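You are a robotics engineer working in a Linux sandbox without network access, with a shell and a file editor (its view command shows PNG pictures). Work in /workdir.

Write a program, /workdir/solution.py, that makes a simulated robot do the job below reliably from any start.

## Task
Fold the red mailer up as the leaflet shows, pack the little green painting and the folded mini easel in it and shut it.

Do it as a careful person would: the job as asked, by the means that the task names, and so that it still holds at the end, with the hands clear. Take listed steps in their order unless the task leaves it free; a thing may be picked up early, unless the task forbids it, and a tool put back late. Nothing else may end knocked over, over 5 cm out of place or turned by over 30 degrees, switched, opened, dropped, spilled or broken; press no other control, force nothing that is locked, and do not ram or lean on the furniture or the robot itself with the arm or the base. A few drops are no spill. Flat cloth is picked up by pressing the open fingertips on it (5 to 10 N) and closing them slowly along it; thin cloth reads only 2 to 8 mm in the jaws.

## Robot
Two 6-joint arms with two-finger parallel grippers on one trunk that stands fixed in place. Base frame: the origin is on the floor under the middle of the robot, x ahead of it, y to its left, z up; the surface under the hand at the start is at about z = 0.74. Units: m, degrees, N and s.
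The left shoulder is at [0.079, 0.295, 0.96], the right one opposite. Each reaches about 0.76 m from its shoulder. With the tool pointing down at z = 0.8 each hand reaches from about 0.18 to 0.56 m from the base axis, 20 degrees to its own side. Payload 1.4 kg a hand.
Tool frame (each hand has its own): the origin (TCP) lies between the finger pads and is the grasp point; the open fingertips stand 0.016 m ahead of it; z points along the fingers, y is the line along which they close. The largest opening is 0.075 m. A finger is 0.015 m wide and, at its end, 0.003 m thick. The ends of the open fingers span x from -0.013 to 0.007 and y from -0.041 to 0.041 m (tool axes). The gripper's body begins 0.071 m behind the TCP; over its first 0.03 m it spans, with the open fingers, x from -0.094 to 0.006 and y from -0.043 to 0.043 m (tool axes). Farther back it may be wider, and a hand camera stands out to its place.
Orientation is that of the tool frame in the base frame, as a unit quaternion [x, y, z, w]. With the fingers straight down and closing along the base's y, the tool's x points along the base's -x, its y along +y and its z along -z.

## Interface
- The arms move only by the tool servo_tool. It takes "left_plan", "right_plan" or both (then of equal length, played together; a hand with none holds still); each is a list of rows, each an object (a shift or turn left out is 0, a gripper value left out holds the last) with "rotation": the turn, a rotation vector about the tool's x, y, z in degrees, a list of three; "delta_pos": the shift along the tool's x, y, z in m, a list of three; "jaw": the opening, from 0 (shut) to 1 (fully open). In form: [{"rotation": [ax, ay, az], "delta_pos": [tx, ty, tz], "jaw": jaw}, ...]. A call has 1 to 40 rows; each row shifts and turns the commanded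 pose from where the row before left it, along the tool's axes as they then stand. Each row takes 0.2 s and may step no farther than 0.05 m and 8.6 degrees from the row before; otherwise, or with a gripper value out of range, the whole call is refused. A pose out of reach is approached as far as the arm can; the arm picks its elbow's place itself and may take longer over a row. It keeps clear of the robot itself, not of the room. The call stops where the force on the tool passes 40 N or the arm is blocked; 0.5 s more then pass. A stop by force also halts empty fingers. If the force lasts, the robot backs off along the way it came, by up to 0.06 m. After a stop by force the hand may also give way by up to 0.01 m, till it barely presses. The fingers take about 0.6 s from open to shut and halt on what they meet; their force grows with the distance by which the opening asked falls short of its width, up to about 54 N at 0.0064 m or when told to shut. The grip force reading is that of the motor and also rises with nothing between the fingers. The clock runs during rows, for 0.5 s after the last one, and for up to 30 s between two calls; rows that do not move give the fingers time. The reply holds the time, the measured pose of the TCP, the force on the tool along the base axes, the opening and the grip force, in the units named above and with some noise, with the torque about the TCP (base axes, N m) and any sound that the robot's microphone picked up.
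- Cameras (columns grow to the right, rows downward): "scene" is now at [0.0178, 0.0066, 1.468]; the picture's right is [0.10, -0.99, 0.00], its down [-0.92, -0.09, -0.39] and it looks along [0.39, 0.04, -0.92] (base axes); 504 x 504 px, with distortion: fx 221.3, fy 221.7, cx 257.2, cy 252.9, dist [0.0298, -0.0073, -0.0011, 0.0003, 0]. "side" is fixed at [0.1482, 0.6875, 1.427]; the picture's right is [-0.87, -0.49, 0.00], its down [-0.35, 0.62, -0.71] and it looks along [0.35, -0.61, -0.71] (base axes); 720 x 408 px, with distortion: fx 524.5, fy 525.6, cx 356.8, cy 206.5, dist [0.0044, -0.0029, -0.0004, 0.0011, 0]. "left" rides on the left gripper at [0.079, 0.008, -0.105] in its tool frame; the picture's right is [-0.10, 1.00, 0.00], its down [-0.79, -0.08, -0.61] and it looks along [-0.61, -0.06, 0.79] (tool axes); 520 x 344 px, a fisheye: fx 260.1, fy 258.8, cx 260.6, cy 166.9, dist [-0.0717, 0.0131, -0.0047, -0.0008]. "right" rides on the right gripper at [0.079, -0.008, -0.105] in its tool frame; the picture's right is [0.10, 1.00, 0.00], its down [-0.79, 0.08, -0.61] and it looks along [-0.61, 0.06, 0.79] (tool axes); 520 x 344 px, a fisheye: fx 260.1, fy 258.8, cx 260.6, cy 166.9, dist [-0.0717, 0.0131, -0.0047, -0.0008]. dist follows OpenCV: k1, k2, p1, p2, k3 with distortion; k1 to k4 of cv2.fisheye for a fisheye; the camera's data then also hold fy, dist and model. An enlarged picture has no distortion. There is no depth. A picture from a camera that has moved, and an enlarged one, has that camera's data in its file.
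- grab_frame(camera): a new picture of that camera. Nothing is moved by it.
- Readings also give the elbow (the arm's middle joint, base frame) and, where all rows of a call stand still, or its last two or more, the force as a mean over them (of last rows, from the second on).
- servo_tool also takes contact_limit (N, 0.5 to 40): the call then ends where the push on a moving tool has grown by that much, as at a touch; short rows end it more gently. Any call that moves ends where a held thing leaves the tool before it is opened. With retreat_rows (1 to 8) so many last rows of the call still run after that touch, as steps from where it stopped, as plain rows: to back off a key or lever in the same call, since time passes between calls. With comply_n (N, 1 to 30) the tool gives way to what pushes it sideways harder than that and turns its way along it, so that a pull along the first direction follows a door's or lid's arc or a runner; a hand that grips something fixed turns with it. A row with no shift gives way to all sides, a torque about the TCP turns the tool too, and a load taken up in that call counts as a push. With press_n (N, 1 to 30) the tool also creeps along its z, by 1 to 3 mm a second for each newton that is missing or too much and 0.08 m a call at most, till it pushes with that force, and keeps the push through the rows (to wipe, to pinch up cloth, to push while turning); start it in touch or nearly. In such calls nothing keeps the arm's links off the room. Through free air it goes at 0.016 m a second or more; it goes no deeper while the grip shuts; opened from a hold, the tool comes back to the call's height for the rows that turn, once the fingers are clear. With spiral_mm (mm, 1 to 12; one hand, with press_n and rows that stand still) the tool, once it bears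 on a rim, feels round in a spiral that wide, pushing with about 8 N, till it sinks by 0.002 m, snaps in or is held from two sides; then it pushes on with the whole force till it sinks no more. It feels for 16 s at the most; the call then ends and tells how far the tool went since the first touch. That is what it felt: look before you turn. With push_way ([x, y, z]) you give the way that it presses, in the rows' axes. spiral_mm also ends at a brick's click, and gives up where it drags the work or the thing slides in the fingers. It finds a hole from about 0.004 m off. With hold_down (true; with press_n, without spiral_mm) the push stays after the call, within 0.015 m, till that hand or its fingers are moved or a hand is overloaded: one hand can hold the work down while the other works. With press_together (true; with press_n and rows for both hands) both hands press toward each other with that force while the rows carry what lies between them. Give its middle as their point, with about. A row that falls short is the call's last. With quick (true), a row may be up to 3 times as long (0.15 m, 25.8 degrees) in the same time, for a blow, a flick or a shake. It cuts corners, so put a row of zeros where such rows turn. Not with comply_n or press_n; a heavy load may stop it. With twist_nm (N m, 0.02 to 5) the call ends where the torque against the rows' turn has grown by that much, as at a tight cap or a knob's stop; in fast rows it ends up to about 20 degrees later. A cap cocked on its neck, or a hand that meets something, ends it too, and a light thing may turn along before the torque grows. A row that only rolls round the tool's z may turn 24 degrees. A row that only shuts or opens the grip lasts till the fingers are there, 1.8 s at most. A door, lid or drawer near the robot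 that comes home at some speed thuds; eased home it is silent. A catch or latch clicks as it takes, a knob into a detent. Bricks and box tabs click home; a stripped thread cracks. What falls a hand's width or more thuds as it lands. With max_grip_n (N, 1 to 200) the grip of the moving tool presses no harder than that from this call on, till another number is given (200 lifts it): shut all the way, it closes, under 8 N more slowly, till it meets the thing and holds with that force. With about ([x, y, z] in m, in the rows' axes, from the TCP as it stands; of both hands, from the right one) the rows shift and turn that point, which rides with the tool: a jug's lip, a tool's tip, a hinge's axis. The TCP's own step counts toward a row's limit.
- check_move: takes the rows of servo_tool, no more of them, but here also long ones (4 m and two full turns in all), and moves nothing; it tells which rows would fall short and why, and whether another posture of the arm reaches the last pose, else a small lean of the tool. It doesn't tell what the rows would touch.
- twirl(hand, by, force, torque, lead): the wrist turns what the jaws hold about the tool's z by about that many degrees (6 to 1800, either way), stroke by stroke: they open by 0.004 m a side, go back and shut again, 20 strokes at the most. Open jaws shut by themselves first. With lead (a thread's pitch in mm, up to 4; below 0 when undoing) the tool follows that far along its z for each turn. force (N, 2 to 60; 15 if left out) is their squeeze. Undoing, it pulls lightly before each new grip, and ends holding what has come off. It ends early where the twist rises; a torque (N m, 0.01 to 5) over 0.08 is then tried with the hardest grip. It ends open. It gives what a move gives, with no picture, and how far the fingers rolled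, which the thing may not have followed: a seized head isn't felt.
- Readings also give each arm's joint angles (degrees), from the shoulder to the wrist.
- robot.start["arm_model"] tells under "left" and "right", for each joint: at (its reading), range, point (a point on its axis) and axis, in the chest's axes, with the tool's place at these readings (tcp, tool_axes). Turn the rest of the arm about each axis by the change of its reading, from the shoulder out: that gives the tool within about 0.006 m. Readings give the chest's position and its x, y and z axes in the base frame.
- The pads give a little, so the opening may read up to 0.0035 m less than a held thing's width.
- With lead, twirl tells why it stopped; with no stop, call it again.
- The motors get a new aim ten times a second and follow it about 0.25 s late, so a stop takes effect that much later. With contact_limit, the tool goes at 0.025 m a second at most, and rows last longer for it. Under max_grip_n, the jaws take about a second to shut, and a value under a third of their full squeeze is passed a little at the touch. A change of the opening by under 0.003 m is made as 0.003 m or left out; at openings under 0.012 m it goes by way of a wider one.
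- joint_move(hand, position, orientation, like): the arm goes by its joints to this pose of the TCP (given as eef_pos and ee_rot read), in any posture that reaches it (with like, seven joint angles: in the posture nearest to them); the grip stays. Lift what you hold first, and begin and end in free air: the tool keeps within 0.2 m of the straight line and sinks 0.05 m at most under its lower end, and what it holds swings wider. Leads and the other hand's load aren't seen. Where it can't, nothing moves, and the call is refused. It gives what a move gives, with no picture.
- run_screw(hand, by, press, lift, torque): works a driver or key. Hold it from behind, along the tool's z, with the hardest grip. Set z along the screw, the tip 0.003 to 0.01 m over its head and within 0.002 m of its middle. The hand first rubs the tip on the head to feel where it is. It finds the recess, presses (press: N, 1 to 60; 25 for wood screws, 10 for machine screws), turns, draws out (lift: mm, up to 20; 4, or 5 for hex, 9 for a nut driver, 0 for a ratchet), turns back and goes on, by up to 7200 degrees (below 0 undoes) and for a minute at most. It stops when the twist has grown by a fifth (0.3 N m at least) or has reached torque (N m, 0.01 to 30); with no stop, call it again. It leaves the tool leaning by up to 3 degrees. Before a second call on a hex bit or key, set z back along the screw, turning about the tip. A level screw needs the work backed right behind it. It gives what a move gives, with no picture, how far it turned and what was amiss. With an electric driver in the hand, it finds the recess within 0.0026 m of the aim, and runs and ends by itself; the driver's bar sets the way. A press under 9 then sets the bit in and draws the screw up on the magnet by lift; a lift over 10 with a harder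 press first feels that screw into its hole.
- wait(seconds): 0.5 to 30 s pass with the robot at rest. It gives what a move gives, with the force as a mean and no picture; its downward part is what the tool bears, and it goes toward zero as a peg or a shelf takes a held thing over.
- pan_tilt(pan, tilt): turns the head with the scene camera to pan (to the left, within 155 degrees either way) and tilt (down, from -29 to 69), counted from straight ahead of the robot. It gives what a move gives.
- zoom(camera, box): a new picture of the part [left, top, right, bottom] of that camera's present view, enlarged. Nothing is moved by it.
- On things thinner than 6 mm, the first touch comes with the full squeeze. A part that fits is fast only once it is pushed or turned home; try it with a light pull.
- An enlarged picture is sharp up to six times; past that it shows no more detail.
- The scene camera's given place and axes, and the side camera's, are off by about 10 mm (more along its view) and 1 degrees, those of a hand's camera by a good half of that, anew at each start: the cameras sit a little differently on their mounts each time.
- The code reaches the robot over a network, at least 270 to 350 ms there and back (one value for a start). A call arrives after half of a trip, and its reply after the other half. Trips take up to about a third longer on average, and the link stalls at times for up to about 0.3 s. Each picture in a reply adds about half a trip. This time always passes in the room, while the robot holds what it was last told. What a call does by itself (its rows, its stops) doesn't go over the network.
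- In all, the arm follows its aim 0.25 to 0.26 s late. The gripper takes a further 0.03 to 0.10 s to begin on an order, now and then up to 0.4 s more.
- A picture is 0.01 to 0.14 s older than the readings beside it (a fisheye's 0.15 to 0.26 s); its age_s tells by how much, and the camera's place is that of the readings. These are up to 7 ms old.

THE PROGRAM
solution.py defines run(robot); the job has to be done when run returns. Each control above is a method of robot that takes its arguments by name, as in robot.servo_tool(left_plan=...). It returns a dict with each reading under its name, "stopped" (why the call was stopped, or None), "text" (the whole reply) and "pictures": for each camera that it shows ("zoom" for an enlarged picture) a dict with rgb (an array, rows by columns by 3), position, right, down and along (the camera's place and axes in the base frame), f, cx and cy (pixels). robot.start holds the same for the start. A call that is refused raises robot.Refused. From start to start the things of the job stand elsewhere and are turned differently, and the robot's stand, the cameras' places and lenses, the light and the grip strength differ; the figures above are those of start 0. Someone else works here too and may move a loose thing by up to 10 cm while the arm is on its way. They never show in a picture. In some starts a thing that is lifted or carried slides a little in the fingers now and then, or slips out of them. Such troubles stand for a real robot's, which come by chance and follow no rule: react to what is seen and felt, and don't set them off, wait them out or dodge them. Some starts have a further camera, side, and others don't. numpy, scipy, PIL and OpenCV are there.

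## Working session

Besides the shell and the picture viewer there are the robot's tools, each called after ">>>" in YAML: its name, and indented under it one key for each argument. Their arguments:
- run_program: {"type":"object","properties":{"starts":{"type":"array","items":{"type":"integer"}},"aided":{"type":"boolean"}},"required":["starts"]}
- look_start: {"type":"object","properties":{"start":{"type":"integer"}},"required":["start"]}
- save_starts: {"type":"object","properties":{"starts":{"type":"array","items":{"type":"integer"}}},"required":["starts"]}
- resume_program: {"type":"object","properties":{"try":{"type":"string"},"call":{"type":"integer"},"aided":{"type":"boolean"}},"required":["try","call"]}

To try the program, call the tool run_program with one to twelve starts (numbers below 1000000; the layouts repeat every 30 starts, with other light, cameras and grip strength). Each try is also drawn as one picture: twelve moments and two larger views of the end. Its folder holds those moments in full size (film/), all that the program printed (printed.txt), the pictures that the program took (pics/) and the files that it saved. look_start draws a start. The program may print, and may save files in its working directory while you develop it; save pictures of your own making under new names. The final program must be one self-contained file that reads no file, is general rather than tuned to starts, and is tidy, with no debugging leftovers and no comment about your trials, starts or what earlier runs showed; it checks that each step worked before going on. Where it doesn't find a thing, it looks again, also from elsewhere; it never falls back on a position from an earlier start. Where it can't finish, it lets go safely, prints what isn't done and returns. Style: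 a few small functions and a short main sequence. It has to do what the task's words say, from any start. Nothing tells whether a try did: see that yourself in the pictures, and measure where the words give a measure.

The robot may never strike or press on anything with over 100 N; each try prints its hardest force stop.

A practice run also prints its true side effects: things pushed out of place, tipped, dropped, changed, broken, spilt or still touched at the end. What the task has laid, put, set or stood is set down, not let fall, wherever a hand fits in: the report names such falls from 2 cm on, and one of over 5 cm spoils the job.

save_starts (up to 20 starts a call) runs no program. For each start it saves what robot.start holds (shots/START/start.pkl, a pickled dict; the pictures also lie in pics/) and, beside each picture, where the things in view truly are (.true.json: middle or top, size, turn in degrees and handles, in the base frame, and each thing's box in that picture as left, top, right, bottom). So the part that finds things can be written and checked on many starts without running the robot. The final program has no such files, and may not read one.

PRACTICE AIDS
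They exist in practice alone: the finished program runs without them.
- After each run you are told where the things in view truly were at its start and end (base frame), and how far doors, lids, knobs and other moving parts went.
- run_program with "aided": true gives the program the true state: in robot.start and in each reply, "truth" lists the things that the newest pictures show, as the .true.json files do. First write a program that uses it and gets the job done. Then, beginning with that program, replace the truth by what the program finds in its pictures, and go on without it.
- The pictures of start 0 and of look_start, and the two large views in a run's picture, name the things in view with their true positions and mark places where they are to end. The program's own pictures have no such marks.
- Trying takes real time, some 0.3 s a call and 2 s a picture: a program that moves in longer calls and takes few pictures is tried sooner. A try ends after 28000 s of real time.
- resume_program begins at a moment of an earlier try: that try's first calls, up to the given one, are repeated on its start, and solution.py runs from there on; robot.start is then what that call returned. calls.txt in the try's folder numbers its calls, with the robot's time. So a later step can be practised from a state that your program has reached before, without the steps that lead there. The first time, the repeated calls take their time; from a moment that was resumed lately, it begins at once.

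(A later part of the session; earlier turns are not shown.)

View /workdir/tmp/end_zoom.png

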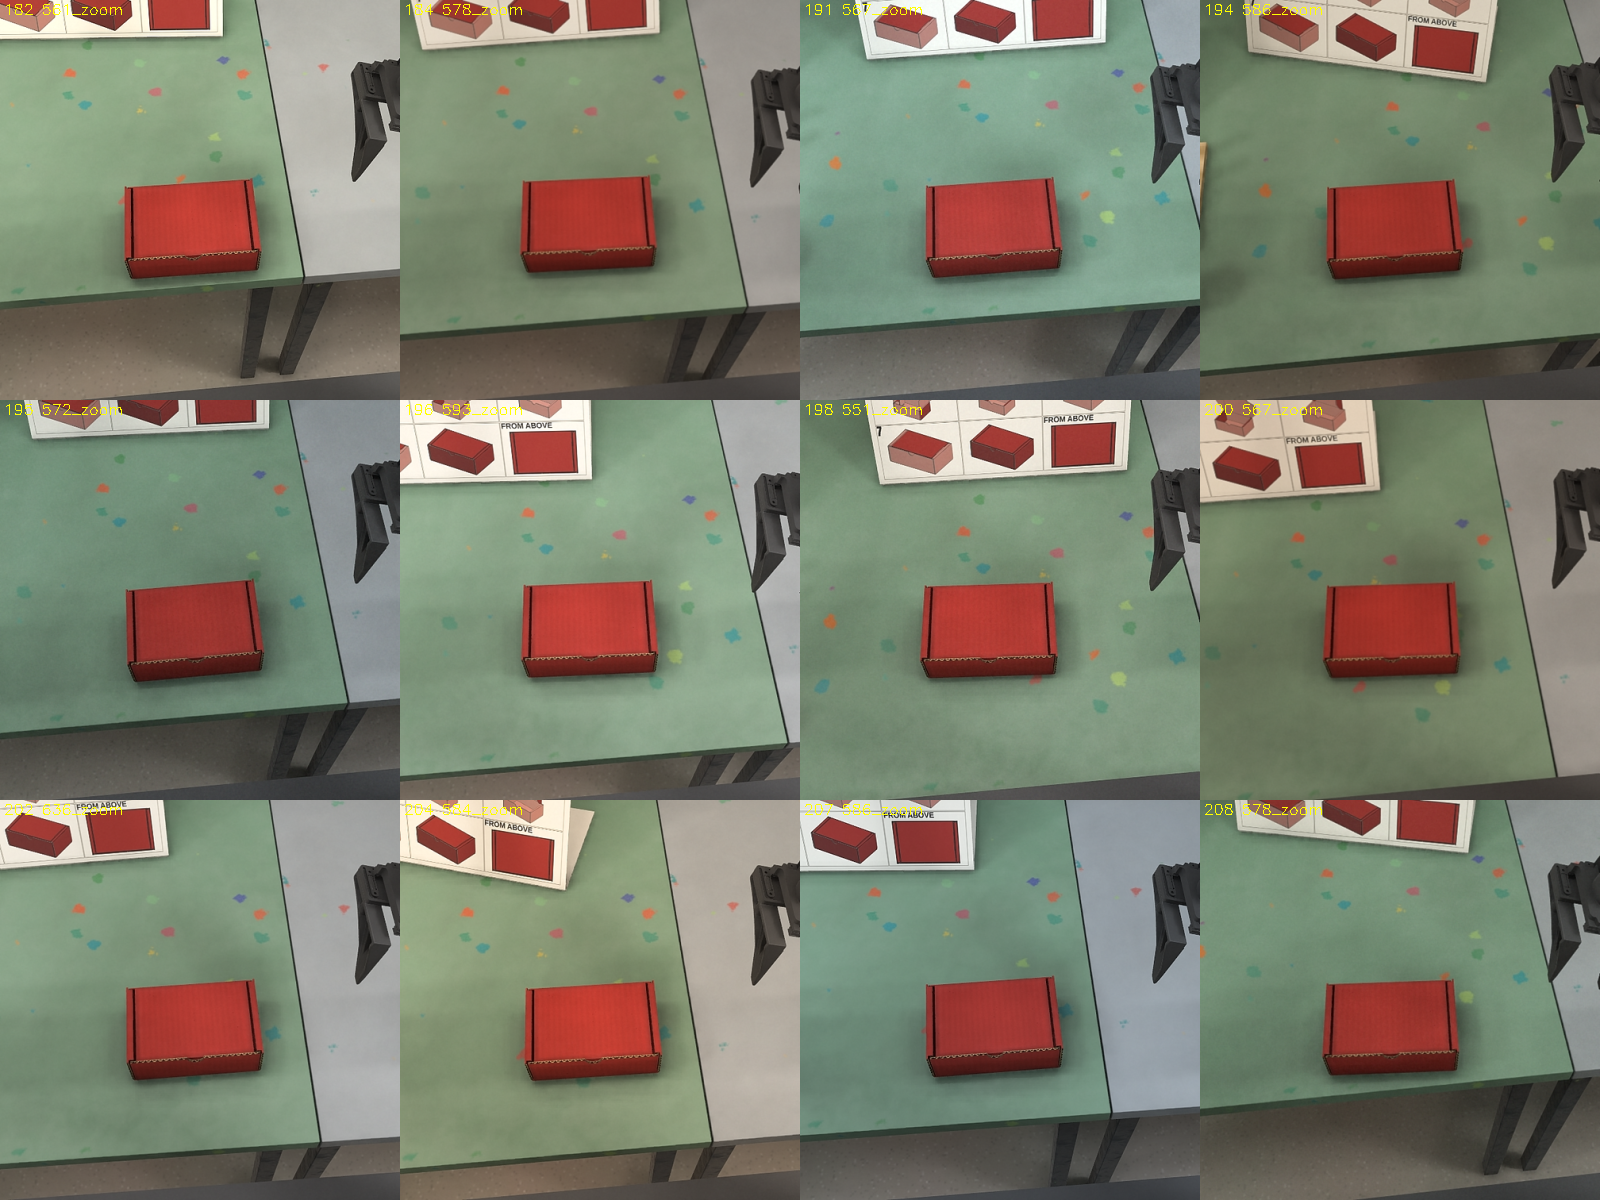

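View /workdir/tmp/end_right.png

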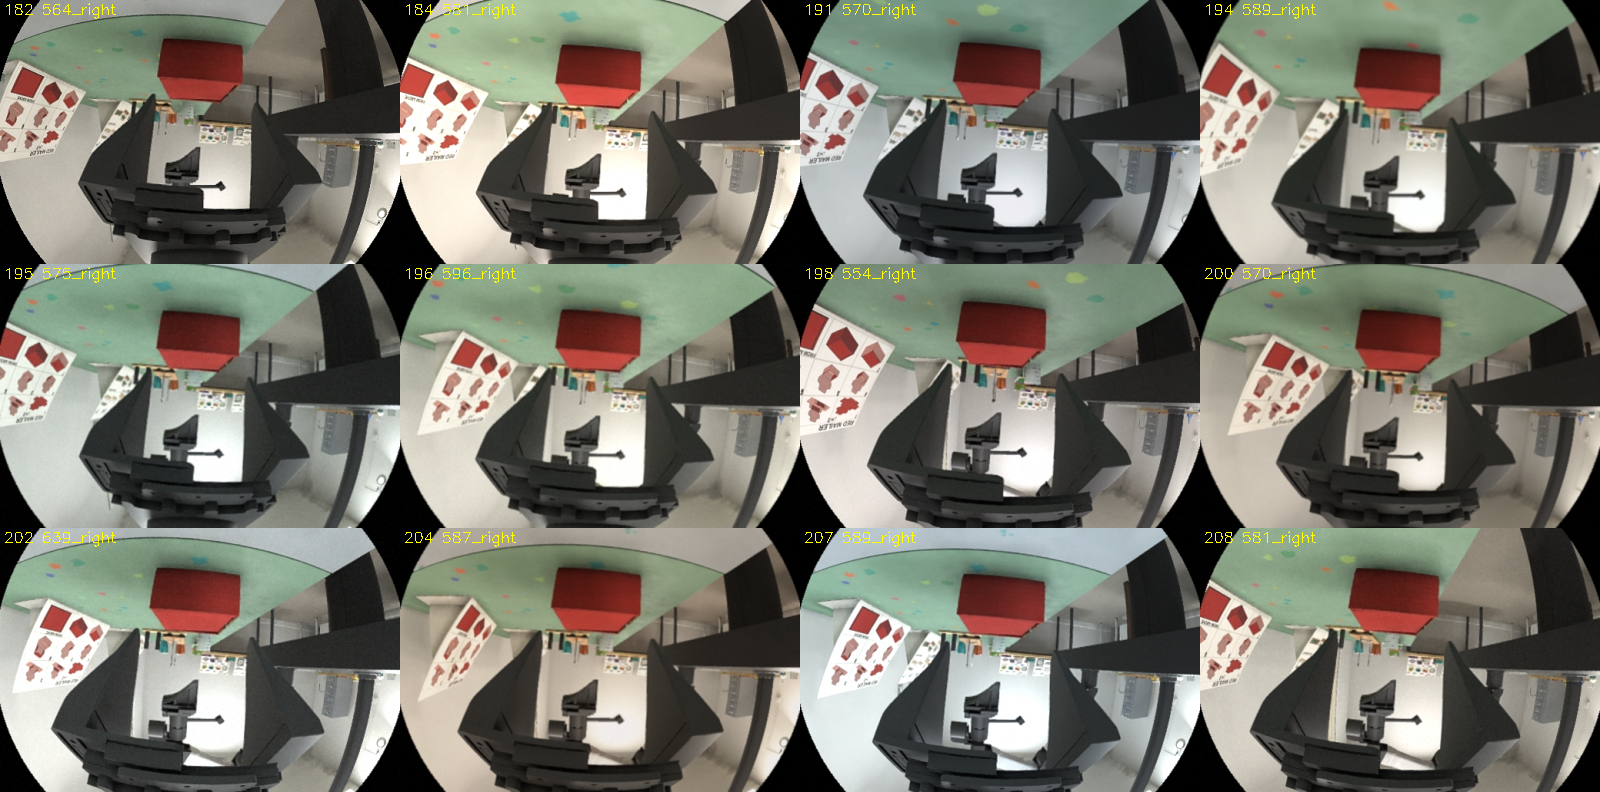

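>>> run_program:
  starts: [210,213,216,218,220,227,229,231,233,235,236,239]

```text
start 210: the program ran to its end; ended at 1175 s after 558 calls; force stops 0; side effects: none; picture: runs/114_start210/film.png
truly, at the start (base frame, m): red mailer middle [0.389, 0.192, 0.741], turned -138.0 degrees; little green painting middle [0.347, -0.11, 0.748], turned -13.0 degrees; red mailer inside top [0.392, 0.189, 0.743], turned -138.0 degrees; folded mini easel middle [0.502, -0.123, 0.749], turned -153.0 degrees; red mailer right front ear middle [0.251, 0.182, 0.741], turned to -0.0 degrees (shut 90.0, open 0.0); red mailer right outer wall middle [0.301, 0.113, 0.741], turned to -0.0 degrees (shut 90.0, open 0.0); red mailer right wall top middle [0.276, 0.091, 0.741], turned to 0.0 degrees (shut 90.0, open 0.0); red mailer right inner wall middle [0.252, 0.07, 0.741], turned to 0.0 degrees (shut 90.0, open 0.0); red mailer front wall middle [0.332, 0.256, 0.741], turned to 0.0 degrees (shut 90.0, open 0.0); red mailer right back ear middle [0.363, 0.055, 0.741], turned to 0.0 degrees (shut 90.0, open 0.0); red mailer back wall middle [0.446, 0.127, 0.741], turned to -0.0 degrees (shut 90.0, open 0.0); red mailer left front ear middle [0.415, 0.328, 0.741], turned to -0.0 degrees (shut 90.0, open 0.0); poured clock face middle [0.615, -0.585, 0.788], turned -90.0 degrees; red mailer right lid wing middle [0.429, -0.002, 0.741], turned to 0.0 degrees (shut 90.0, open 0.0); red mailer left outer wall middle [0.478, 0.27, 0.741], turned to -0.0 degrees (shut 90.0, open 0.0); round rest middle [0.615, -0.585, 0.762], turned -90.0 degrees
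truly, at the end (base frame, m): red mailer middle [0.408, 0.0, 0.741], turned -89.0 degrees; little green painting middle [0.409, -0.027, 0.751], turned -90.0 degrees; red mailer inside top [0.412, 0.0, 0.743], turned -89.0 degrees; folded mini easel middle [0.415, 0.033, 0.752], turned -87.0 degrees; catch beaker middle [0.335, 0.465, 0.775], turned -90.0 degrees; thumb nut middle [0.431, 0.465, 0.757], turned -90.0 degrees; thumb nut middle [0.483, 0.465, 0.757], turned -90.0 degrees; spacer tube middle [0.529, 0.465, 0.787], turned -90.0 degrees; peg board middle [0.505, 0.465, 0.753], turned -90.0 degrees; drain hopper middle [0.335, 0.69, 0.765], turned -90.0 degrees; spacer tube middle [0.579, 0.465, 0.787], turned -90.0 degrees; red mailer left wall top middle [0.407, 0.085, 0.801], turned to 89.5 degrees (shut 90.0, open 0.0); red mailer left front ear middle [0.375, 0.084, 0.77], turned to 89.5 degrees (shut 90.0, open 0.0); red mailer right wall top middle [0.41, -0.085, 0.801], turned to 86.6 degrees (shut 90.0, open 0.0); red mailer right front ear middle [0.378, -0.086, 0.77], turned to 89.5 degrees (shut 90.0, open 0.0); red mailer left outer wall middle [0.407, 0.088, 0.771], turned to 89.5 degrees (shut 90.0, open 0.0)
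truly, parts that move: red mailer right front ear turns from 90 (shut) to 0 (open) degrees: -0 at the start, -73.9 to 172 on the way, 89.5 at the end; red mailer right outer wall turns from 90 (shut) to 0 (open) degrees: -0 at the start, -0.1 to 90.5 on the way, 89.5 at the end; red mailer right wall top turns from 90 (shut) to 0 (open) degrees: 0 at the start, -0.4 to 95.7 on the way, 86.6 at the end; red mailer right inner wall turns from 90 (shut) to 0 (open) degrees: 0 at the start, 0 to 112.6 on the way, 92.7 at the end; red mailer front wall turns from 90 (shut) to 0 (open) degrees: 0 at the start, 0 to 159.6 on the way, 89.3 at the end; red mailer right back ear turns from 90 (shut) to 0 (open) degrees: 0 at the start, 0 to 172 on the way, 89.5 at the end; red mailer back wall turns from 90 (shut) to 0 (open) degrees: -0 at the start, -0 to 92.4 on the way, 90.9 at the end; red mailer left front ear turns from 90 (shut) to 0 (open) degrees: -0 at the start, -73.9 to 172 on the way, 89.5 at the end

start 213: the program ran to its end; ended at 1108 s after 527 calls; force stops 0; side effects: none; picture: runs/114_start213/film.png
truly, at the start (base frame, m): red mailer middle [0.398, 0.115, 0.741], turned -72.0 degrees; little green painting middle [0.334, -0.217, 0.748], turned 57.0 degrees; red mailer inside top [0.402, 0.116, 0.743], turned -72.0 degrees; folded mini easel middle [0.616, -0.11, 0.749], turned -168.0 degrees; drain hopper middle [0.335, 0.59, 0.765], turned -90.0 degrees; catch beaker middle [0.335, 0.365, 0.775], turned -90.0 degrees; thumb nut middle [0.431, 0.365, 0.757], turned -90.0 degrees; thumb nut middle [0.483, 0.365, 0.757], turned -90.0 degrees; spacer tube middle [0.529, 0.365, 0.787], turned -90.0 degrees; red mailer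 left inner wall middle [0.341, 0.289, 0.741], turned to 0.0 degrees (shut 90.0, open 0.0); peg board middle [0.505, 0.365, 0.753], turned -90.0 degrees; red mailer left wall top middle [0.351, 0.258, 0.741], turned to 0.0 degrees (shut 90.0, open 0.0); spacer tube middle [0.579, 0.365, 0.787], turned -90.0 degrees; used green cup middle [0.335, 0.825, 0.78], turned -90.0 degrees; used orange cup middle [0.445, 0.825, 0.78], turned -90.0 degrees; red mailer left outer wall middle [0.361, 0.227, 0.741], turned to -0.0 degrees (shut 90.0, open 0.0)
truly, at the end (base frame, m): red mailer middle [0.401, 0.015, 0.741], turned -91.0 degrees; little green painting middle [0.408, -0.012, 0.751], turned 93.0 degrees; red mailer inside top [0.405, 0.015, 0.743], turned -91.0 degrees; folded mini easel middle [0.405, 0.042, 0.752], turned 92.0 degrees; catch beaker middle [0.335, 0.365, 0.775], turned -90.0 degrees; drain hopper middle [0.335, 0.59, 0.765], turned -90.0 degrees; thumb nut middle [0.431, 0.365, 0.757], turned -90.0 degrees; thumb nut middle [0.483, 0.365, 0.757], turned -90.0 degrees; spacer tube middle [0.529, 0.365, 0.787], turned -90.0 degrees; peg board middle [0.505, 0.365, 0.753], turned -90.0 degrees; spacer tube middle [0.579, 0.365, 0.787], turned -90.0 degrees; red mailer left wall top middle [0.402, 0.1, 0.8], turned to 91.4 degrees (shut 90.0, open 0.0); red mailer left front ear middle [0.37, 0.101, 0.77], turned to 89.5 degrees (shut 90.0, open 0.0); red mailer left outer wall middle [0.402, 0.104, 0.771], turned to 89.5 degrees (shut 90.0, open 0.0); red mailer left inner wall middle [0.402, 0.097, 0.771], turned to 88.0 degrees (shut 90.0, open 0.0); red mailer left lid wing middle [0.402, 0.087, 0.777], turned to 103.2 degrees (shut 90.0, open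 0.0)
truly, parts that move: red mailer left inner wall turns from 90 (shut) to 0 (open) degrees: 0 at the start, -0.1 to 104.5 on the way, 88 at the end; red mailer left wall top turns from 90 (shut) to 0 (open) degrees: 0 at the start, -0.1 to 98.2 on the way, 91.4 at the end; red mailer left outer wall turns from 90 (shut) to 0 (open) degrees: -0 at the start, -0 to 90.4 on the way, 89.5 at the end; red mailer left front ear turns from 90 (shut) to 0 (open) degrees: -0 at the start, -60.4 to 172 on the way, 89.5 at the end; red mailer left back ear turns from 90 (shut) to 0 (open) degrees: 0 at the start, -0.1 to 172 on the way, 89.5 at the end; red mailer right inner wall turns from 90 (shut) to 0 (open) degrees: 0 at the start, 0 to 103.1 on the way, 90.5 at the end; red mailer right wall top turns from 90 (shut) to 0 (open) degrees: 0 at the start, -0.1 to 95.2 on the way, 88.8 at the end; red mailer right front ear turns from 90 (shut) to 0 (open) degrees: -0 at the start, -60.4 to 172 on the way, 89.5 at the end

start 216: the program ran to its end; ended at 1276 s after 597 calls; force stops 0; side effects: none; picture: runs/114_start216/film.png
truly, at the start (base frame, m): red mailer middle [0.366, 0.111, 0.741], turned -90.0 degrees; little green painting middle [0.324, -0.174, 0.748], turned 96.0 degrees; red mailer inside top [0.37, 0.111, 0.743], turned -90.0 degrees; folded mini easel middle [0.523, -0.134, 0.749], turned -38.0 degrees; catch beaker middle [0.335, 0.415, 0.775], turned -90.0 degrees; thumb nut middle [0.431, 0.415, 0.757], turned -90.0 degrees; drain hopper middle [0.335, 0.64, 0.765], turned -90.0 degrees; red mailer left inner wall middle [0.367, 0.295, 0.741], turned to 0.0 degrees (shut 90.0, open 0.0); thumb nut middle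 [0.483, 0.415, 0.757], turned -90.0 degrees; poured clock face middle [0.615, -0.635, 0.788], turned -90.0 degrees; red mailer left wall top middle [0.367, 0.262, 0.741], turned to 0.0 degrees (shut 90.0, open 0.0); spacer tube middle [0.529, 0.415, 0.787], turned -90.0 degrees; round rest middle [0.615, -0.635, 0.762], turned -90.0 degrees; red mailer left front ear middle [0.282, 0.222, 0.741], turned to -0.0 degrees (shut 90.0, open 0.0); peg board middle [0.505, 0.415, 0.753], turned -90.0 degrees; red mailer left outer wall middle [0.367, 0.229, 0.741], turned to -0.0 degrees (shut 90.0, open 0.0)
truly, at the end (base frame, m): red mailer middle [0.416, 0.013, 0.741], turned -84.0 degrees; little green painting middle [0.418, -0.011, 0.751], turned 95.0 degrees; red mailer inside top [0.42, 0.014, 0.743], turned -84.0 degrees; folded mini easel middle [0.42, 0.048, 0.752], turned -84.0 degrees; catch beaker middle [0.335, 0.415, 0.775], turned -90.0 degrees; thumb nut middle [0.431, 0.415, 0.757], turned -90.0 degrees; drain hopper middle [0.335, 0.64, 0.765], turned -90.0 degrees; thumb nut middle [0.483, 0.415, 0.757], turned -90.0 degrees; spacer tube middle [0.529, 0.415, 0.787], turned -90.0 degrees; peg board middle [0.505, 0.415, 0.753], turned -90.0 degrees; spacer tube middle [0.579, 0.415, 0.787], turned -90.0 degrees; red mailer left wall top middle [0.408, 0.098, 0.8], turned to 93.1 degrees (shut 90.0, open 0.0); red mailer left front ear middle [0.376, 0.095, 0.77], turned to 89.5 degrees (shut 90.0, open 0.0); red mailer left outer wall middle [0.407, 0.101, 0.771], turned to 89.5 degrees (shut 90.0, open 0.0); red mailer left inner wall middle [0.408, 0.094, 0.771], turned to 86.2 degrees (shut 90.0, open 0.0); red mailer right wall top middle [0.425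, -0.072, 0.8], turned to 91.0 degrees (shut 90.0, open 0.0)
truly, parts that move: red mailer left inner wall turns from 90 (shut) to 0 (open) degrees: 0 at the start, 0 to 109.4 on the way, 86.2 at the end; red mailer left wall top turns from 90 (shut) to 0 (open) degrees: 0 at the start, -0.1 to 98.7 on the way, 93.1 at the end; red mailer left front ear turns from 90 (shut) to 0 (open) degrees: -0 at the start, -68.5 to 172 on the way, 89.5 at the end; red mailer left outer wall turns from 90 (shut) to 0 (open) degrees: -0 at the start, -0 to 90.5 on the way, 89.5 at the end; red mailer left back ear turns from 90 (shut) to 0 (open) degrees: 0 at the start, 0 to 172 on the way, 89.5 at the end; red mailer right inner wall turns from 90 (shut) to 0 (open) degrees: 0 at the start, 0 to 107.9 on the way, 88.3 at the end; red mailer right wall top turns from 90 (shut) to 0 (open) degrees: 0 at the start, 0 to 95.1 on the way, 91 at the end; red mailer right outer wall turns from 90 (shut) to 0 (open) degrees: -0 at the start, -0.1 to 90.5 on the way, 89.5 at the end
Trying again: the lid does not stay shut.
Trying again: the lid does not open again.

start 218: the program ran to its end; ended at 1279 s after 584 calls; force stops 2, the hardest at 40 N; side effects: none; picture: runs/114_start218/film.png
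truly, at the start (base frame, m): red mailer middle [0.522, 0.159, 0.741], turned 149.0 degrees; little green painting middle [0.355, -0.166, 0.748], turned -46.0 degrees; red mailer inside top [0.52, 0.155, 0.743], turned 149.0 degrees; folded mini easel middle [0.646, -0.095, 0.749], turned 149.0 degrees; red mailer right inner wall middle [0.365, 0.253, 0.741], turned to 0.0 degrees (shut 90.0, open 0.0); red mailer right wall top middle [0.393, 0.236, 0.741], turned to 0.0 degrees (shut 90.0, open 0.0); red mailer right outer wall middle [0.421, 0.219, 0.741], turned to -0.0 degrees (shut 90.0, open 0.0); red mailer right back ear middle [0.385, 0.143, 0.741], turned to 0.0 degrees (shut 90.0, open 0.0); red mailer right lid wing middle [0.35, 0.063, 0.741], turned to 0.0 degrees (shut 90.0, open 0.0); red mailer right front ear middle [0.472, 0.288, 0.741], turned to -0.0 degrees (shut 90.0, open 0.0); catch beaker middle [0.335, 0.415, 0.775], turned -90.0 degrees; red mailer back wall middle [0.478, 0.085, 0.741], turned to -0.0 degrees (shut 90.0, open 0.0); thumb nut middle [0.431, 0.415, 0.757], turned -90.0 degrees; red mailer lid middle [0.435, 0.013, 0.741], turned to -0.0 degrees (shut 90.0, open 0.0); red mailer front wall middle [0.566, 0.232, 0.741], turned to 0.0 degrees (shut 90.0, open 0.0); thumb nut middle [0.483, 0.415, 0.757], turned -90.0 degrees
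truly, at the end (base frame, m): red mailer middle [0.405, 0.014, 0.741], turned -90.0 degrees; little green painting middle [0.406, -0.015, 0.751], turned -91.0 degrees; red mailer inside top [0.409, 0.014, 0.743], turned -90.0 degrees; folded mini easel middle [0.412, 0.041, 0.752], turned 90.0 degrees; catch beaker middle [0.335, 0.415, 0.775], turned -90.0 degrees; thumb nut middle [0.431, 0.415, 0.757], turned -90.0 degrees; drain hopper middle [0.335, 0.64, 0.765], turned -90.0 degrees; thumb nut middle [0.483, 0.415, 0.757], turned -90.0 degrees; spacer tube middle [0.529, 0.415, 0.787], turned -90.0 degrees; peg board middle [0.505, 0.415, 0.753], turned -90.0 degrees; spacer tube middle [0.579, 0.415, 0.787], turned -90.0 degrees; red mailer left wall top middle [0.406, 0.1, 0.8], turned to 90.9 degrees (shut 90.0, open 0.0); red mailer left front ear middle [0.374, 0.1, 0.77], turned to 89.5 degrees (shut 90.0, open 0.0); red mailer left outer wall middle [0.406, 0.103, 0.771], turned to 89.5 degrees (shut 90.0, open 0.0); red mailer left inner wall middle [0.406, 0.096, 0.771], turned to 88.4 degrees (shut 90.0, open 0.0); red mailer left lid wing middle [0.406, 0.087, 0.777], turned to 103.2 degrees (shut 90.0, open 0.0)
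truly, parts that move: red mailer right inner wall turns from 90 (shut) to 0 (open) degrees: 0 at the start, 0 to 111.5 on the way, 92.3 at the end; red mailer right wall top turns from 90 (shut) to 0 (open) degrees: 0 at the start, -0.4 to 92.3 on the way, 87 at the end; red mailer right outer wall turns from 90 (shut) to 0 (open) degrees: -0 at the start, -0.1 to 90.5 on the way, 89.5 at the end; red mailer right back ear turns from 90 (shut) to 0 (open) degrees: 0 at the start, 0 to 172 on the way, 89.5 at the end; red mailer right lid wing turns from 90 (shut) to 0 (open) degrees: 0 at the start, -1.4 to 172 on the way, 103.2 at the end; red mailer right front ear turns from 90 (shut) to 0 (open) degrees: -0 at the start, -65.9 to 172 on the way, 89.5 at the end; red mailer back wall turns from 90 (shut) to 0 (open) degrees: -0 at the start, -0 to 92.4 on the way, 90.9 at the end; red mailer lid turns from 90 (shut) to 0 (open) degrees: -0 at the start, -3.7 to 91.5 on the way, 91.5 at the end

start 220: the program ran to its end; ended at 1166 s after 543 calls; force stops 0; side effects: none; picture: runs/114_start220/film.png
truly, at the start (base frame, m): red mailer middle [0.473, 0.159, 0.741], turned -95.0 degrees; little green painting middle [0.449, -0.148, 0.748], turned 38.0 degrees; red mailer inside top [0.477, 0.159, 0.743], turned -95.0 degrees; folded mini easel middle [0.646, -0.089, 0.749], turned -153.0 degrees; red mailer front wall middle [0.387, 0.166, 0.741], turned to -0.0 degrees (shut 90.0, open 0.0); red mailer left front ear middle [0.397, 0.275, 0.741], turned to -0.0 degrees (shut 90.0, open 0.0); red mailer right front ear middle [0.38, 0.056, 0.741], turned to -0.0 degrees (shut 90.0, open 0.0); red mailer left outer wall middle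 [0.482, 0.277, 0.741], turned to -0.0 degrees (shut 90.0, open 0.0); red mailer left wall top middle [0.485, 0.31, 0.741], turned to 0.0 degrees (shut 90.0, open 0.0); red mailer right outer wall middle [0.463, 0.042, 0.741], turned to -0.0 degrees (shut 90.0, open 0.0); red mailer left inner wall middle [0.487, 0.342, 0.741], turned to 0.0 degrees (shut 90.0, open 0.0); red mailer back wall middle [0.559, 0.152, 0.741], turned to -0.0 degrees (shut 90.0, open 0.0); red mailer right wall top middle [0.461, 0.009, 0.741], turned to 0.0 degrees (shut 90.0, open 0.0); red mailer left back ear middle [0.566, 0.262, 0.741], turned to 0.0 degrees (shut 90.0, open 0.0); red mailer right inner wall middle [0.458, -0.023, 0.741], turned to 0.0 degrees (shut 90.0, open 0.0); red mailer right back ear middle [0.548, 0.043, 0.741], turned to 0.0 degrees (shut 90.0, open 0.0)
truly, at the end (base frame, m): red mailer middle [0.426, 0.01, 0.741], turned -90.0 degrees; little green painting middle [0.423, -0.015, 0.751], turned 89.0 degrees; red mailer inside top [0.43, 0.01, 0.743], turned -90.0 degrees; folded mini easel middle [0.433, 0.044, 0.752], turned -88.0 degrees; catch beaker middle [0.485, 0.465, 0.775], turned -90.0 degrees; thumb nut middle [0.581, 0.465, 0.757], turned -90.0 degrees; drain hopper middle [0.485, 0.69, 0.765], turned -90.0 degrees; red mailer left wall top middle [0.426, 0.095, 0.8], turned to 92.0 degrees (shut 90.0, open 0.0); red mailer left front ear middle [0.394, 0.095, 0.77], turned to 89.5 degrees (shut 90.0, open 0.0); red mailer left outer wall middle [0.426, 0.098, 0.771], turned to 89.5 degrees (shut 90.0, open 0.0); red mailer right wall top middle [0.425, -0.075, 0.801], turned to 87.8 degrees (shut 90.0, open 0.0); red mailer right front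 ear middle [0.393, -0.075, 0.77], turned to 89.5 degrees (shut 90.0, open 0.0); red mailer left inner wall middle [0.426, 0.091, 0.771], turned to 87.3 degrees (shut 90.0, open 0.0); red mailer left lid wing middle [0.426, 0.082, 0.777], turned to 103.2 degrees (shut 90.0, open 0.0); red mailer right outer wall middle [0.425, -0.079, 0.771], turned to 89.5 degrees (shut 90.0, open 0.0); thumb nut middle [0.633, 0.465, 0.757], turned -90.0 degrees
truly, parts that move: red mailer front wall turns from 90 (shut) to 0 (open) degrees: -0 at the start, -0.3 to 159.3 on the way, 89.3 at the end; red mailer left front ear turns from 90 (shut) to 0 (open) degrees: -0 at the start, -73.1 to 172 on the way, 89.5 at the end; red mailer right front ear turns from 90 (shut) to 0 (open) degrees: -0 at the start, -73.1 to 172 on the way, 89.5 at the end; red mailer left outer wall turns from 90 (shut) to 0 (open) degrees: -0 at the start, -0 to 90.5 on the way, 89.5 at the end; red mailer left wall top turns from 90 (shut) to 0 (open) degrees: 0 at the start, -0.1 to 98 on the way, 92 at the end; red mailer right outer wall turns from 90 (shut) to 0 (open) degrees: -0 at the start, -0.1 to 90.5 on the way, 89.5 at the end; red mailer left inner wall turns from 90 (shut) to 0 (open) degrees: 0 at the start, 0 to 107.5 on the way, 87.3 at the end; red mailer back wall turns from 90 (shut) to 0 (open) degrees: -0 at the start, -0 to 92.4 on the way, 90.9 at the end
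Trying again: the easel is not in the hand.

start 227: the program ran to its end; ended at 1148 s after 544 calls; force stops 0; side effects: none; picture: runs/114_start227/film.png
truly, at the start (base frame, m): red mailer middle [0.39, 0.097, 0.741], turned -169.0 degrees; little green painting middle [0.296, -0.206, 0.748], turned -31.0 degrees; red mailer inside top [0.391, 0.093, 0.743], turned -169.0 degrees; folded mini easel middle [0.437, -0.234, 0.749], turned 113.0 degrees; red mailer right front ear middle [0.267, 0.16, 0.741], turned to -0.0 degrees (shut 90.0, open 0.0); red mailer right outer wall middle [0.274, 0.075, 0.741], turned to -0.0 degrees (shut 90.0, open 0.0); red mailer front wall middle [0.374, 0.181, 0.741], turned to 0.0 degrees (shut 90.0, open 0.0); red mailer right wall top middle [0.242, 0.069, 0.741], turned to -0.0 degrees (shut 90.0, open 0.0); red mailer right inner wall middle [0.21, 0.063, 0.741], turned to -0.0 degrees (shut 90.0, open 0.0); red mailer right back ear middle [0.298, -0.007, 0.741], turned to 0.0 degrees (shut 90.0, open 0.0); red mailer right lid wing middle [0.324, -0.09, 0.741], turned to 0.0 degrees (shut 90.0, open 0.0); red mailer back wall middle [0.406, 0.012, 0.741], turned to -0.0 degrees (shut 90.0, open 0.0); red mailer tuck flap middle [0.436, -0.15, 0.741], turned to -0.0 degrees (shut 90.0, open 0.0); red mailer left front ear middle [0.482, 0.2, 0.741], turned to -0.0 degrees (shut 90.0, open 0.0); red mailer lid middle [0.421, -0.071, 0.741], turned to -0.0 degrees (shut 90.0, open 0.0); red mailer left outer wall middle [0.506, 0.118, 0.741], turned to -0.0 degrees (shut 90.0, open 0.0)
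truly, at the end (base frame, m): red mailer middle [0.407, 0.01, 0.741], turned -92.0 degrees; little green painting middle [0.408, -0.017, 0.751], turned -94.0 degrees; red mailer inside top [0.411, 0.01, 0.743], turned -92.0 degrees; folded mini easel middle [0.411, 0.038, 0.752], turned 87.0 degrees; catch beaker middle [0.335, 0.365, 0.775], turned -90.0 degrees; thumb nut middle [0.431, 0.365, 0.757], turned -90.0 degrees; drain hopper middle [0.335, 0.59, 0.765], turned -90.0 degrees; thumb nut middle [0.483, 0.365, 0.757], turned -90.0 degrees; spacer tube middle [0.529, 0.365, 0.787], turned -90.0 degrees; peg board middle [0.505, 0.365, 0.753], turned -90.0 degrees; spacer tube middle [0.579, 0.365, 0.787], turned -90.0 degrees; red mailer left wall top middle [0.411, 0.095, 0.8], turned to 92.6 degrees (shut 90.0, open 0.0); red mailer left front ear middle [0.379, 0.096, 0.77], turned to 89.5 degrees (shut 90.0, open 0.0); red mailer left outer wall middle [0.411, 0.098, 0.771], turned to 89.5 degrees (shut 90.0, open 0.0); red mailer left inner wall middle [0.411, 0.091, 0.771], turned to 86.7 degrees (shut 90.0, open 0.0); red mailer right wall top middle [0.404, -0.075, 0.801], turned to 87.4 degrees (shut 90.0, open 0.0)
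truly, parts that move: red mailer right front ear turns from 90 (shut) to 0 (open) degrees: -0 at the start, -73.6 to 172 on the way, 89.5 at the end; red mailer right outer wall turns from 90 (shut) to 0 (open) degrees: -0 at the start, -0.1 to 90.5 on the way, 89.5 at the end; red mailer front wall turns from 90 (shut) to 0 (open) degrees: 0 at the start, -0.3 to 159.5 on the way, 89.3 at the end; red mailer right wall top turns from 90 (shut) to 0 (open) degrees: -0 at the start, -0.3 to 96.3 on the way, 87.4 at the end; red mailer right inner wall turns from 90 (shut) to 0 (open) degrees: -0 at the start, -0 to 111.7 on the way, 91.9 at the end; red mailer right back ear turns from 90 (shut) to 0 (open) degrees: 0 at the start, -0.1 to 172 on the way, 89.5 at the end; red mailer right lid wing turns from 90 (shut) to 0 (open) degrees: 0 at the start, -2 to 172 on the way, 103.2 at the end; red mailer back wall turns from 90 (shut) to 0 (open) degrees: -0 at the start, -0 to 92.4 on the way, 90.9 at the end

start 229: the program ran to its end; ended at 1099 s after 510 calls; force stops 0; side effects: none; picture: runs/114_start229/film.png
truly, at the start (base frame, m): red mailer middle [0.424, 0.086, 0.741], turned -69.0 degrees; little green painting middle [0.396, -0.156, 0.748], turned 66.0 degrees; red mailer inside top [0.428, 0.088, 0.743], turned -69.0 degrees; folded mini easel middle [0.658, -0.112, 0.749], turned -142.0 degrees; red mailer front wall middle [0.344, 0.056, 0.741], turned to 0.0 degrees (shut 90.0, open 0.0); red mailer left front ear middle [0.306, 0.159, 0.741], turned to -0.0 degrees (shut 90.0, open 0.0); red mailer left outer wall middle [0.383, 0.197, 0.741], turned to -0.0 degrees (shut 90.0, open 0.0); red mailer left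 wall top middle [0.371, 0.227, 0.741], turned to 0.0 degrees (shut 90.0, open 0.0); red mailer left inner wall middle [0.36, 0.258, 0.741], turned to 0.0 degrees (shut 90.0, open 0.0); red mailer right front ear middle [0.383, -0.046, 0.741], turned to -0.0 degrees (shut 90.0, open 0.0); red mailer back wall middle [0.505, 0.116, 0.741], turned to -0.0 degrees (shut 90.0, open 0.0); red mailer left back ear middle [0.465, 0.219, 0.741], turned to 0.0 degrees (shut 90.0, open 0.0); red mailer right outer wall middle [0.466, -0.024, 0.741], turned to -0.0 degrees (shut 90.0, open 0.0); red mailer right wall top middle [0.477, -0.055, 0.741], turned to 0.0 degrees (shut 90.0, open 0.0); red mailer right inner wall middle [0.488, -0.085, 0.741], turned to 0.0 degrees (shut 90.0, open 0.0); red mailer right back ear middle [0.542, 0.013, 0.741], turned to 0.0 degrees (shut 90.0, open 0.0)
truly, at the end (base frame, m): red mailer middle [0.397, 0.003, 0.741], turned -89.0 degrees; little green painting middle [0.399, -0.025, 0.751], turned 91.0 degrees; red mailer inside top [0.401, 0.003, 0.743], turned -89.0 degrees; folded mini easel middle [0.405, 0.037, 0.752], turned -88.0 degrees; catch beaker middle [0.385, 0.415, 0.775], turned -90.0 degrees; thumb nut middle [0.481, 0.415, 0.757], turned -90.0 degrees; drain hopper middle [0.385, 0.64, 0.765], turned -90.0 degrees; thumb nut middle [0.533, 0.415, 0.757], turned -90.0 degrees; spacer tube middle [0.579, 0.415, 0.787], turned -90.0 degrees; peg board middle [0.555, 0.415, 0.753], turned -90.0 degrees; red mailer left wall top middle [0.396, 0.089, 0.8], turned to 92.6 degrees (shut 90.0, open 0.0); red mailer right wall top middle [0.398, -0.082, 0.801], turned to 88.2 degrees (shut 90.0, open 0.0); red mailer left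 front ear middle [0.364, 0.088, 0.77], turned to 89.5 degrees (shut 90.0, open 0.0); red mailer right front ear middle [0.366, -0.082, 0.77], turned to 89.5 degrees (shut 90.0, open 0.0); red mailer left outer wall middle [0.396, 0.092, 0.771], turned to 89.5 degrees (shut 90.0, open 0.0); spacer tube middle [0.629, 0.415, 0.787], turned -90.0 degrees
truly, parts that move: red mailer front wall turns from 90 (shut) to 0 (open) degrees: 0 at the start, 0 to 155.5 on the way, 89.3 at the end; red mailer left front ear turns from 90 (shut) to 0 (open) degrees: -0 at the start, -61 to 172 on the way, 89.5 at the end; red mailer left outer wall turns from 90 (shut) to 0 (open) degrees: -0 at the start, -0 to 90.5 on the way, 89.5 at the end; red mailer left wall top turns from 90 (shut) to 0 (open) degrees: 0 at the start, -0.2 to 98.8 on the way, 92.6 at the end; red mailer left inner wall turns from 90 (shut) to 0 (open) degrees: 0 at the start, 0 to 106.7 on the way, 86.7 at the end; red mailer right front ear turns from 90 (shut) to 0 (open) degrees: -0 at the start, -61 to 172 on the way, 89.5 at the end; red mailer back wall turns from 90 (shut) to 0 (open) degrees: -0 at the start, -0 to 92.4 on the way, 90.9 at the end; red mailer left back ear turns from 90 (shut) to 0 (open) degrees: 0 at the start, 0 to 172 on the way, 89.5 at the end

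start 231: the program ran to its end; ended at 1350 s after 607 calls; force stops 1, the hardest at 40 N; side effects: none; picture: runs/114_start231/film.png
truly, at the start (base frame, m): red mailer middle [0.445, 0.24, 0.741], turned -67.0 degrees; little green painting middle [0.68, -0.009, 0.748], turned -74.0 degrees; red mailer inside top [0.449, 0.242, 0.743], turned -67.0 degrees; folded mini easel middle [0.381, -0.058, 0.749], turned 41.0 degrees; red mailer left front ear middle [0.324, 0.307, 0.741], turned to -0.0 degrees (shut 90.0, open 0.0); red mailer front wall middle [0.366, 0.206, 0.741], turned to 0.0 degrees (shut 90.0, open 0.0); red mailer left outer wall middle [0.398, 0.348, 0.741], turned to -0.0 degrees (shut 90.0, open 0.0); red mailer left wall top middle [0.385, 0.378, 0.741], turned to 0.0 degrees (shut 90.0, open 0.0); red mailer right front ear middle [0.411, 0.106, 0.741], turned to -0.0 degrees (shut 90.0, open 0.0); red mailer left inner wall middle [0.372, 0.408, 0.741], turned to 0.0 degrees (shut 90.0, open 0.0); red mailer right outer wall middle [0.492, 0.132, 0.741], turned to -0.0 degrees (shut 90.0, open 0.0); red mailer left back ear middle [0.479, 0.374, 0.741], turned to 0.0 degrees (shut 90.0, open 0.0); red mailer back wall middle [0.524, 0.274, 0.741], turned to -0.0 degrees (shut 90.0, open 0.0); red mailer right wall top middle [0.505, 0.102, 0.741], turned to 0.0 degrees (shut 90.0, open 0.0); catch beaker middle [0.385, 0.515, 0.775], turned -90.0 degrees; red mailer right back ear middle [0.566, 0.173, 0.741], turned to 0.0 degrees (shut 90.0, open 0.0)
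truly, at the end (base frame, m): red mailer middle [0.417, 0.009, 0.741], turned -89.0 degrees; little green painting middle [0.417, -0.02, 0.751], turned -88.0 degrees; red mailer inside top [0.421, 0.009, 0.743], turned -89.0 degrees; folded mini easel middle [0.412, 0.036, 0.752], turned 91.0 degrees; catch beaker middle [0.385, 0.515, 0.775], turned -90.0 degrees; thumb nut middle [0.481, 0.515, 0.757], turned -90.0 degrees; thumb nut middle [0.533, 0.515, 0.757], turned -90.0 degrees; spacer tube middle [0.579, 0.515, 0.787], turned -90.0 degrees; peg board middle [0.555, 0.515, 0.753], turned -90.0 degrees; drain hopper middle [0.385, 0.74, 0.765], turned -90.0 degrees; red mailer left wall top middle [0.416, 0.094, 0.8], turned to 92.7 degrees (shut 90.0, open 0.0); red mailer left front ear middle [0.384, 0.093, 0.77], turned to 89.5 degrees (shut 90.0, open 0.0); red mailer left outer wall middle [0.416, 0.097, 0.771], turned to 89.5 degrees (shut 90.0, open 0.0); red mailer left inner wall middle [0.416, 0.09, 0.771], turned to 86.6 degrees (shut 90.0, open 0.0); spacer tube middle [0.629, 0.515, 0.787], turned -90.0 degrees; red mailer right wall top middle [0.419, -0.076, 0.801], turned to 88.3 degrees (shut 90.0, open 0.0)
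truly, parts that move: red mailer left front ear turns from 90 (shut) to 0 (open) degrees: -0 at the start, -62.9 to 172 on the way, 89.5 at the end; red mailer front wall turns from 90 (shut) to 0 (open) degrees: 0 at the start, 0 to 156.1 on the way, 89.4 at the end; red mailer left outer wall turns from 90 (shut) to 0 (open) degrees: -0 at the start, -0 to 90.4 on the way, 89.5 at the end; red mailer left wall top turns from 90 (shut) to 0 (open) degrees: 0 at the start, -0.1 to 98.2 on the way, 92.7 at the end; red mailer right front ear turns from 90 (shut) to 0 (open) degrees: -0 at the start, -62.9 to 172 on the way, 89.5 at the end; red mailer left inner wall turns from 90 (shut) to 0 (open) degrees: 0 at the start, -0.1 to 107.7 on the way, 86.6 at the end; red mailer right outer wall turns from 90 (shut) to 0 (open) degrees: -0 at the start, -0 to 90.4 on the way, 89.5 at the end; red mailer left back ear turns from 90 (shut) to 0 (open) degrees: 0 at the start, -0.1 to 172 on the way, 89.5 at the end
Trying again: the easel is not in the hand.
Trying again: the easel does not lie in the mailer.

start 233: the program ran to its end; ended at 1353 s after 622 calls; force stops 1, the hardest at 40 N; side effects: none; picture: runs/114_start233/film.png
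truly, at the start (base frame, m): red mailer middle [0.477, 0.085, 0.741], turned 20.0 degrees; little green painting middle [0.408, -0.145, 0.748], turned -145.0 degrees; red mailer inside top [0.476, 0.089, 0.743], turned 20.0 degrees; folded mini easel middle [0.538, -0.124, 0.749], turned -174.0 degrees; red mailer left back ear middle [0.345, 0.128, 0.741], turned to 0.0 degrees (shut 90.0, open 0.0); red mailer left lid wing middle [0.327, 0.214, 0.741], turned to 0.0 degrees (shut 90.0, open 0.0); red mailer left wall top middle [0.335, 0.035, 0.741], turned to 0.0 degrees (shut 90.0, open 0.0); red mailer left outer wall middle [0.366, 0.046, 0.741], turned to -0.0 degrees (shut 90.0, open 0.0); red mailer left inner wall middle [0.304, 0.024, 0.741], turned to 0.0 degrees (shut 90.0, open 0.0); red mailer back wall middle [0.448, 0.166, 0.741], turned to -0.0 degrees (shut 90.0, open 0.0); red mailer lid middle [0.42, 0.246, 0.741], turned to -0.0 degrees (shut 90.0, open 0.0); red mailer left front ear middle [0.402, -0.031, 0.741], turned to -0.0 degrees (shut 90.0, open 0.0); red mailer tuck flap middle [0.393, 0.322, 0.741], turned to -0.0 degrees (shut 90.0, open 0.0); red mailer front wall middle [0.506, 0.004, 0.741], turned to 0.0 degrees (shut 90.0, open 0.0); red mailer right lid wing middle [0.513, 0.28, 0.741], turned to 0.0 degrees (shut 90.0, open 0.0); red mailer right back ear middle [0.552, 0.202, 0.741], turned to 0.0 degrees (shut 90.0, open 0.0)
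truly, at the end (base frame, m): red mailer middle [0.395, 0.004, 0.741], turned -93.0 degrees; little green painting middle [0.393, -0.022, 0.751], turned -92.0 degrees; red mailer inside top [0.399, 0.004, 0.743], turned -93.0 degrees; folded mini easel middle [0.398, 0.032, 0.752], turned 89.0 degrees; catch beaker middle [0.335, 0.465, 0.775], turned -90.0 degrees; thumb nut middle [0.431, 0.465, 0.757], turned -90.0 degrees; thumb nut middle [0.483, 0.465, 0.757], turned -90.0 degrees; spacer tube middle [0.529, 0.465, 0.787], turned -90.0 degrees; peg board middle [0.505, 0.465, 0.753], turned -90.0 degrees; drain hopper middle [0.335, 0.69, 0.765], turned -90.0 degrees; spacer tube middle [0.579, 0.465, 0.787], turned -90.0 degrees; red mailer left wall top middle [0.399, 0.089, 0.8], turned to 92.6 degrees (shut 90.0, open 0.0); red mailer left front ear middle [0.368, 0.091, 0.77], turned to 89.5 degrees (shut 90.0, open 0.0); red mailer left outer wall middle [0.4, 0.093, 0.771], turned to 89.5 degrees (shut 90.0, open 0.0); red mailer right wall top middle [0.391, -0.081, 0.801], turned to 88.0 degrees (shut 90.0, open 0.0); red mailer left inner wall middle [0.399, 0.085, 0.771], turned to 86.7 degrees (shut 90.0, open 0.0)
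truly, parts that move: red mailer left back ear turns from 90 (shut) to 0 (open) degrees: 0 at the start, 0 to 172 on the way, 89.5 at the end; red mailer left lid wing turns from 90 (shut) to 0 (open) degrees: 0 at the start, -0.1 to 172 on the way, 103.2 at the end; red mailer left wall top turns from 90 (shut) to 0 (open) degrees: 0 at the start, -0.5 to 98.2 on the way, 92.6 at the end; red mailer left outer wall turns from 90 (shut) to 0 (open) degrees: -0 at the start, -0.1 to 90.4 on the way, 89.5 at the end; red mailer left inner wall turns from 90 (shut) to 0 (open) degrees: 0 at the start, 0 to 106.6 on the way, 86.7 at the end; red mailer back wall turns from 90 (shut) to 0 (open) degrees: -0 at the start, -0.1 to 92.4 on the way, 90.9 at the end; red mailer lid turns from 90 (shut) to 0 (open) degrees: -0 at the start, -2.3 to 91.5 on the way, 91.5 at the end; red mailer left front ear turns from 90 (shut) to 0 (open) degrees: -0 at the start, -68.1 to 172 on the way, 89.5 at the end
Trying again: the painting is not in the hand.

start 235: the program ran to its end; ended at 1154 s after 533 calls; force stops 0; side effects: none; picture: runs/114_start235/film.png
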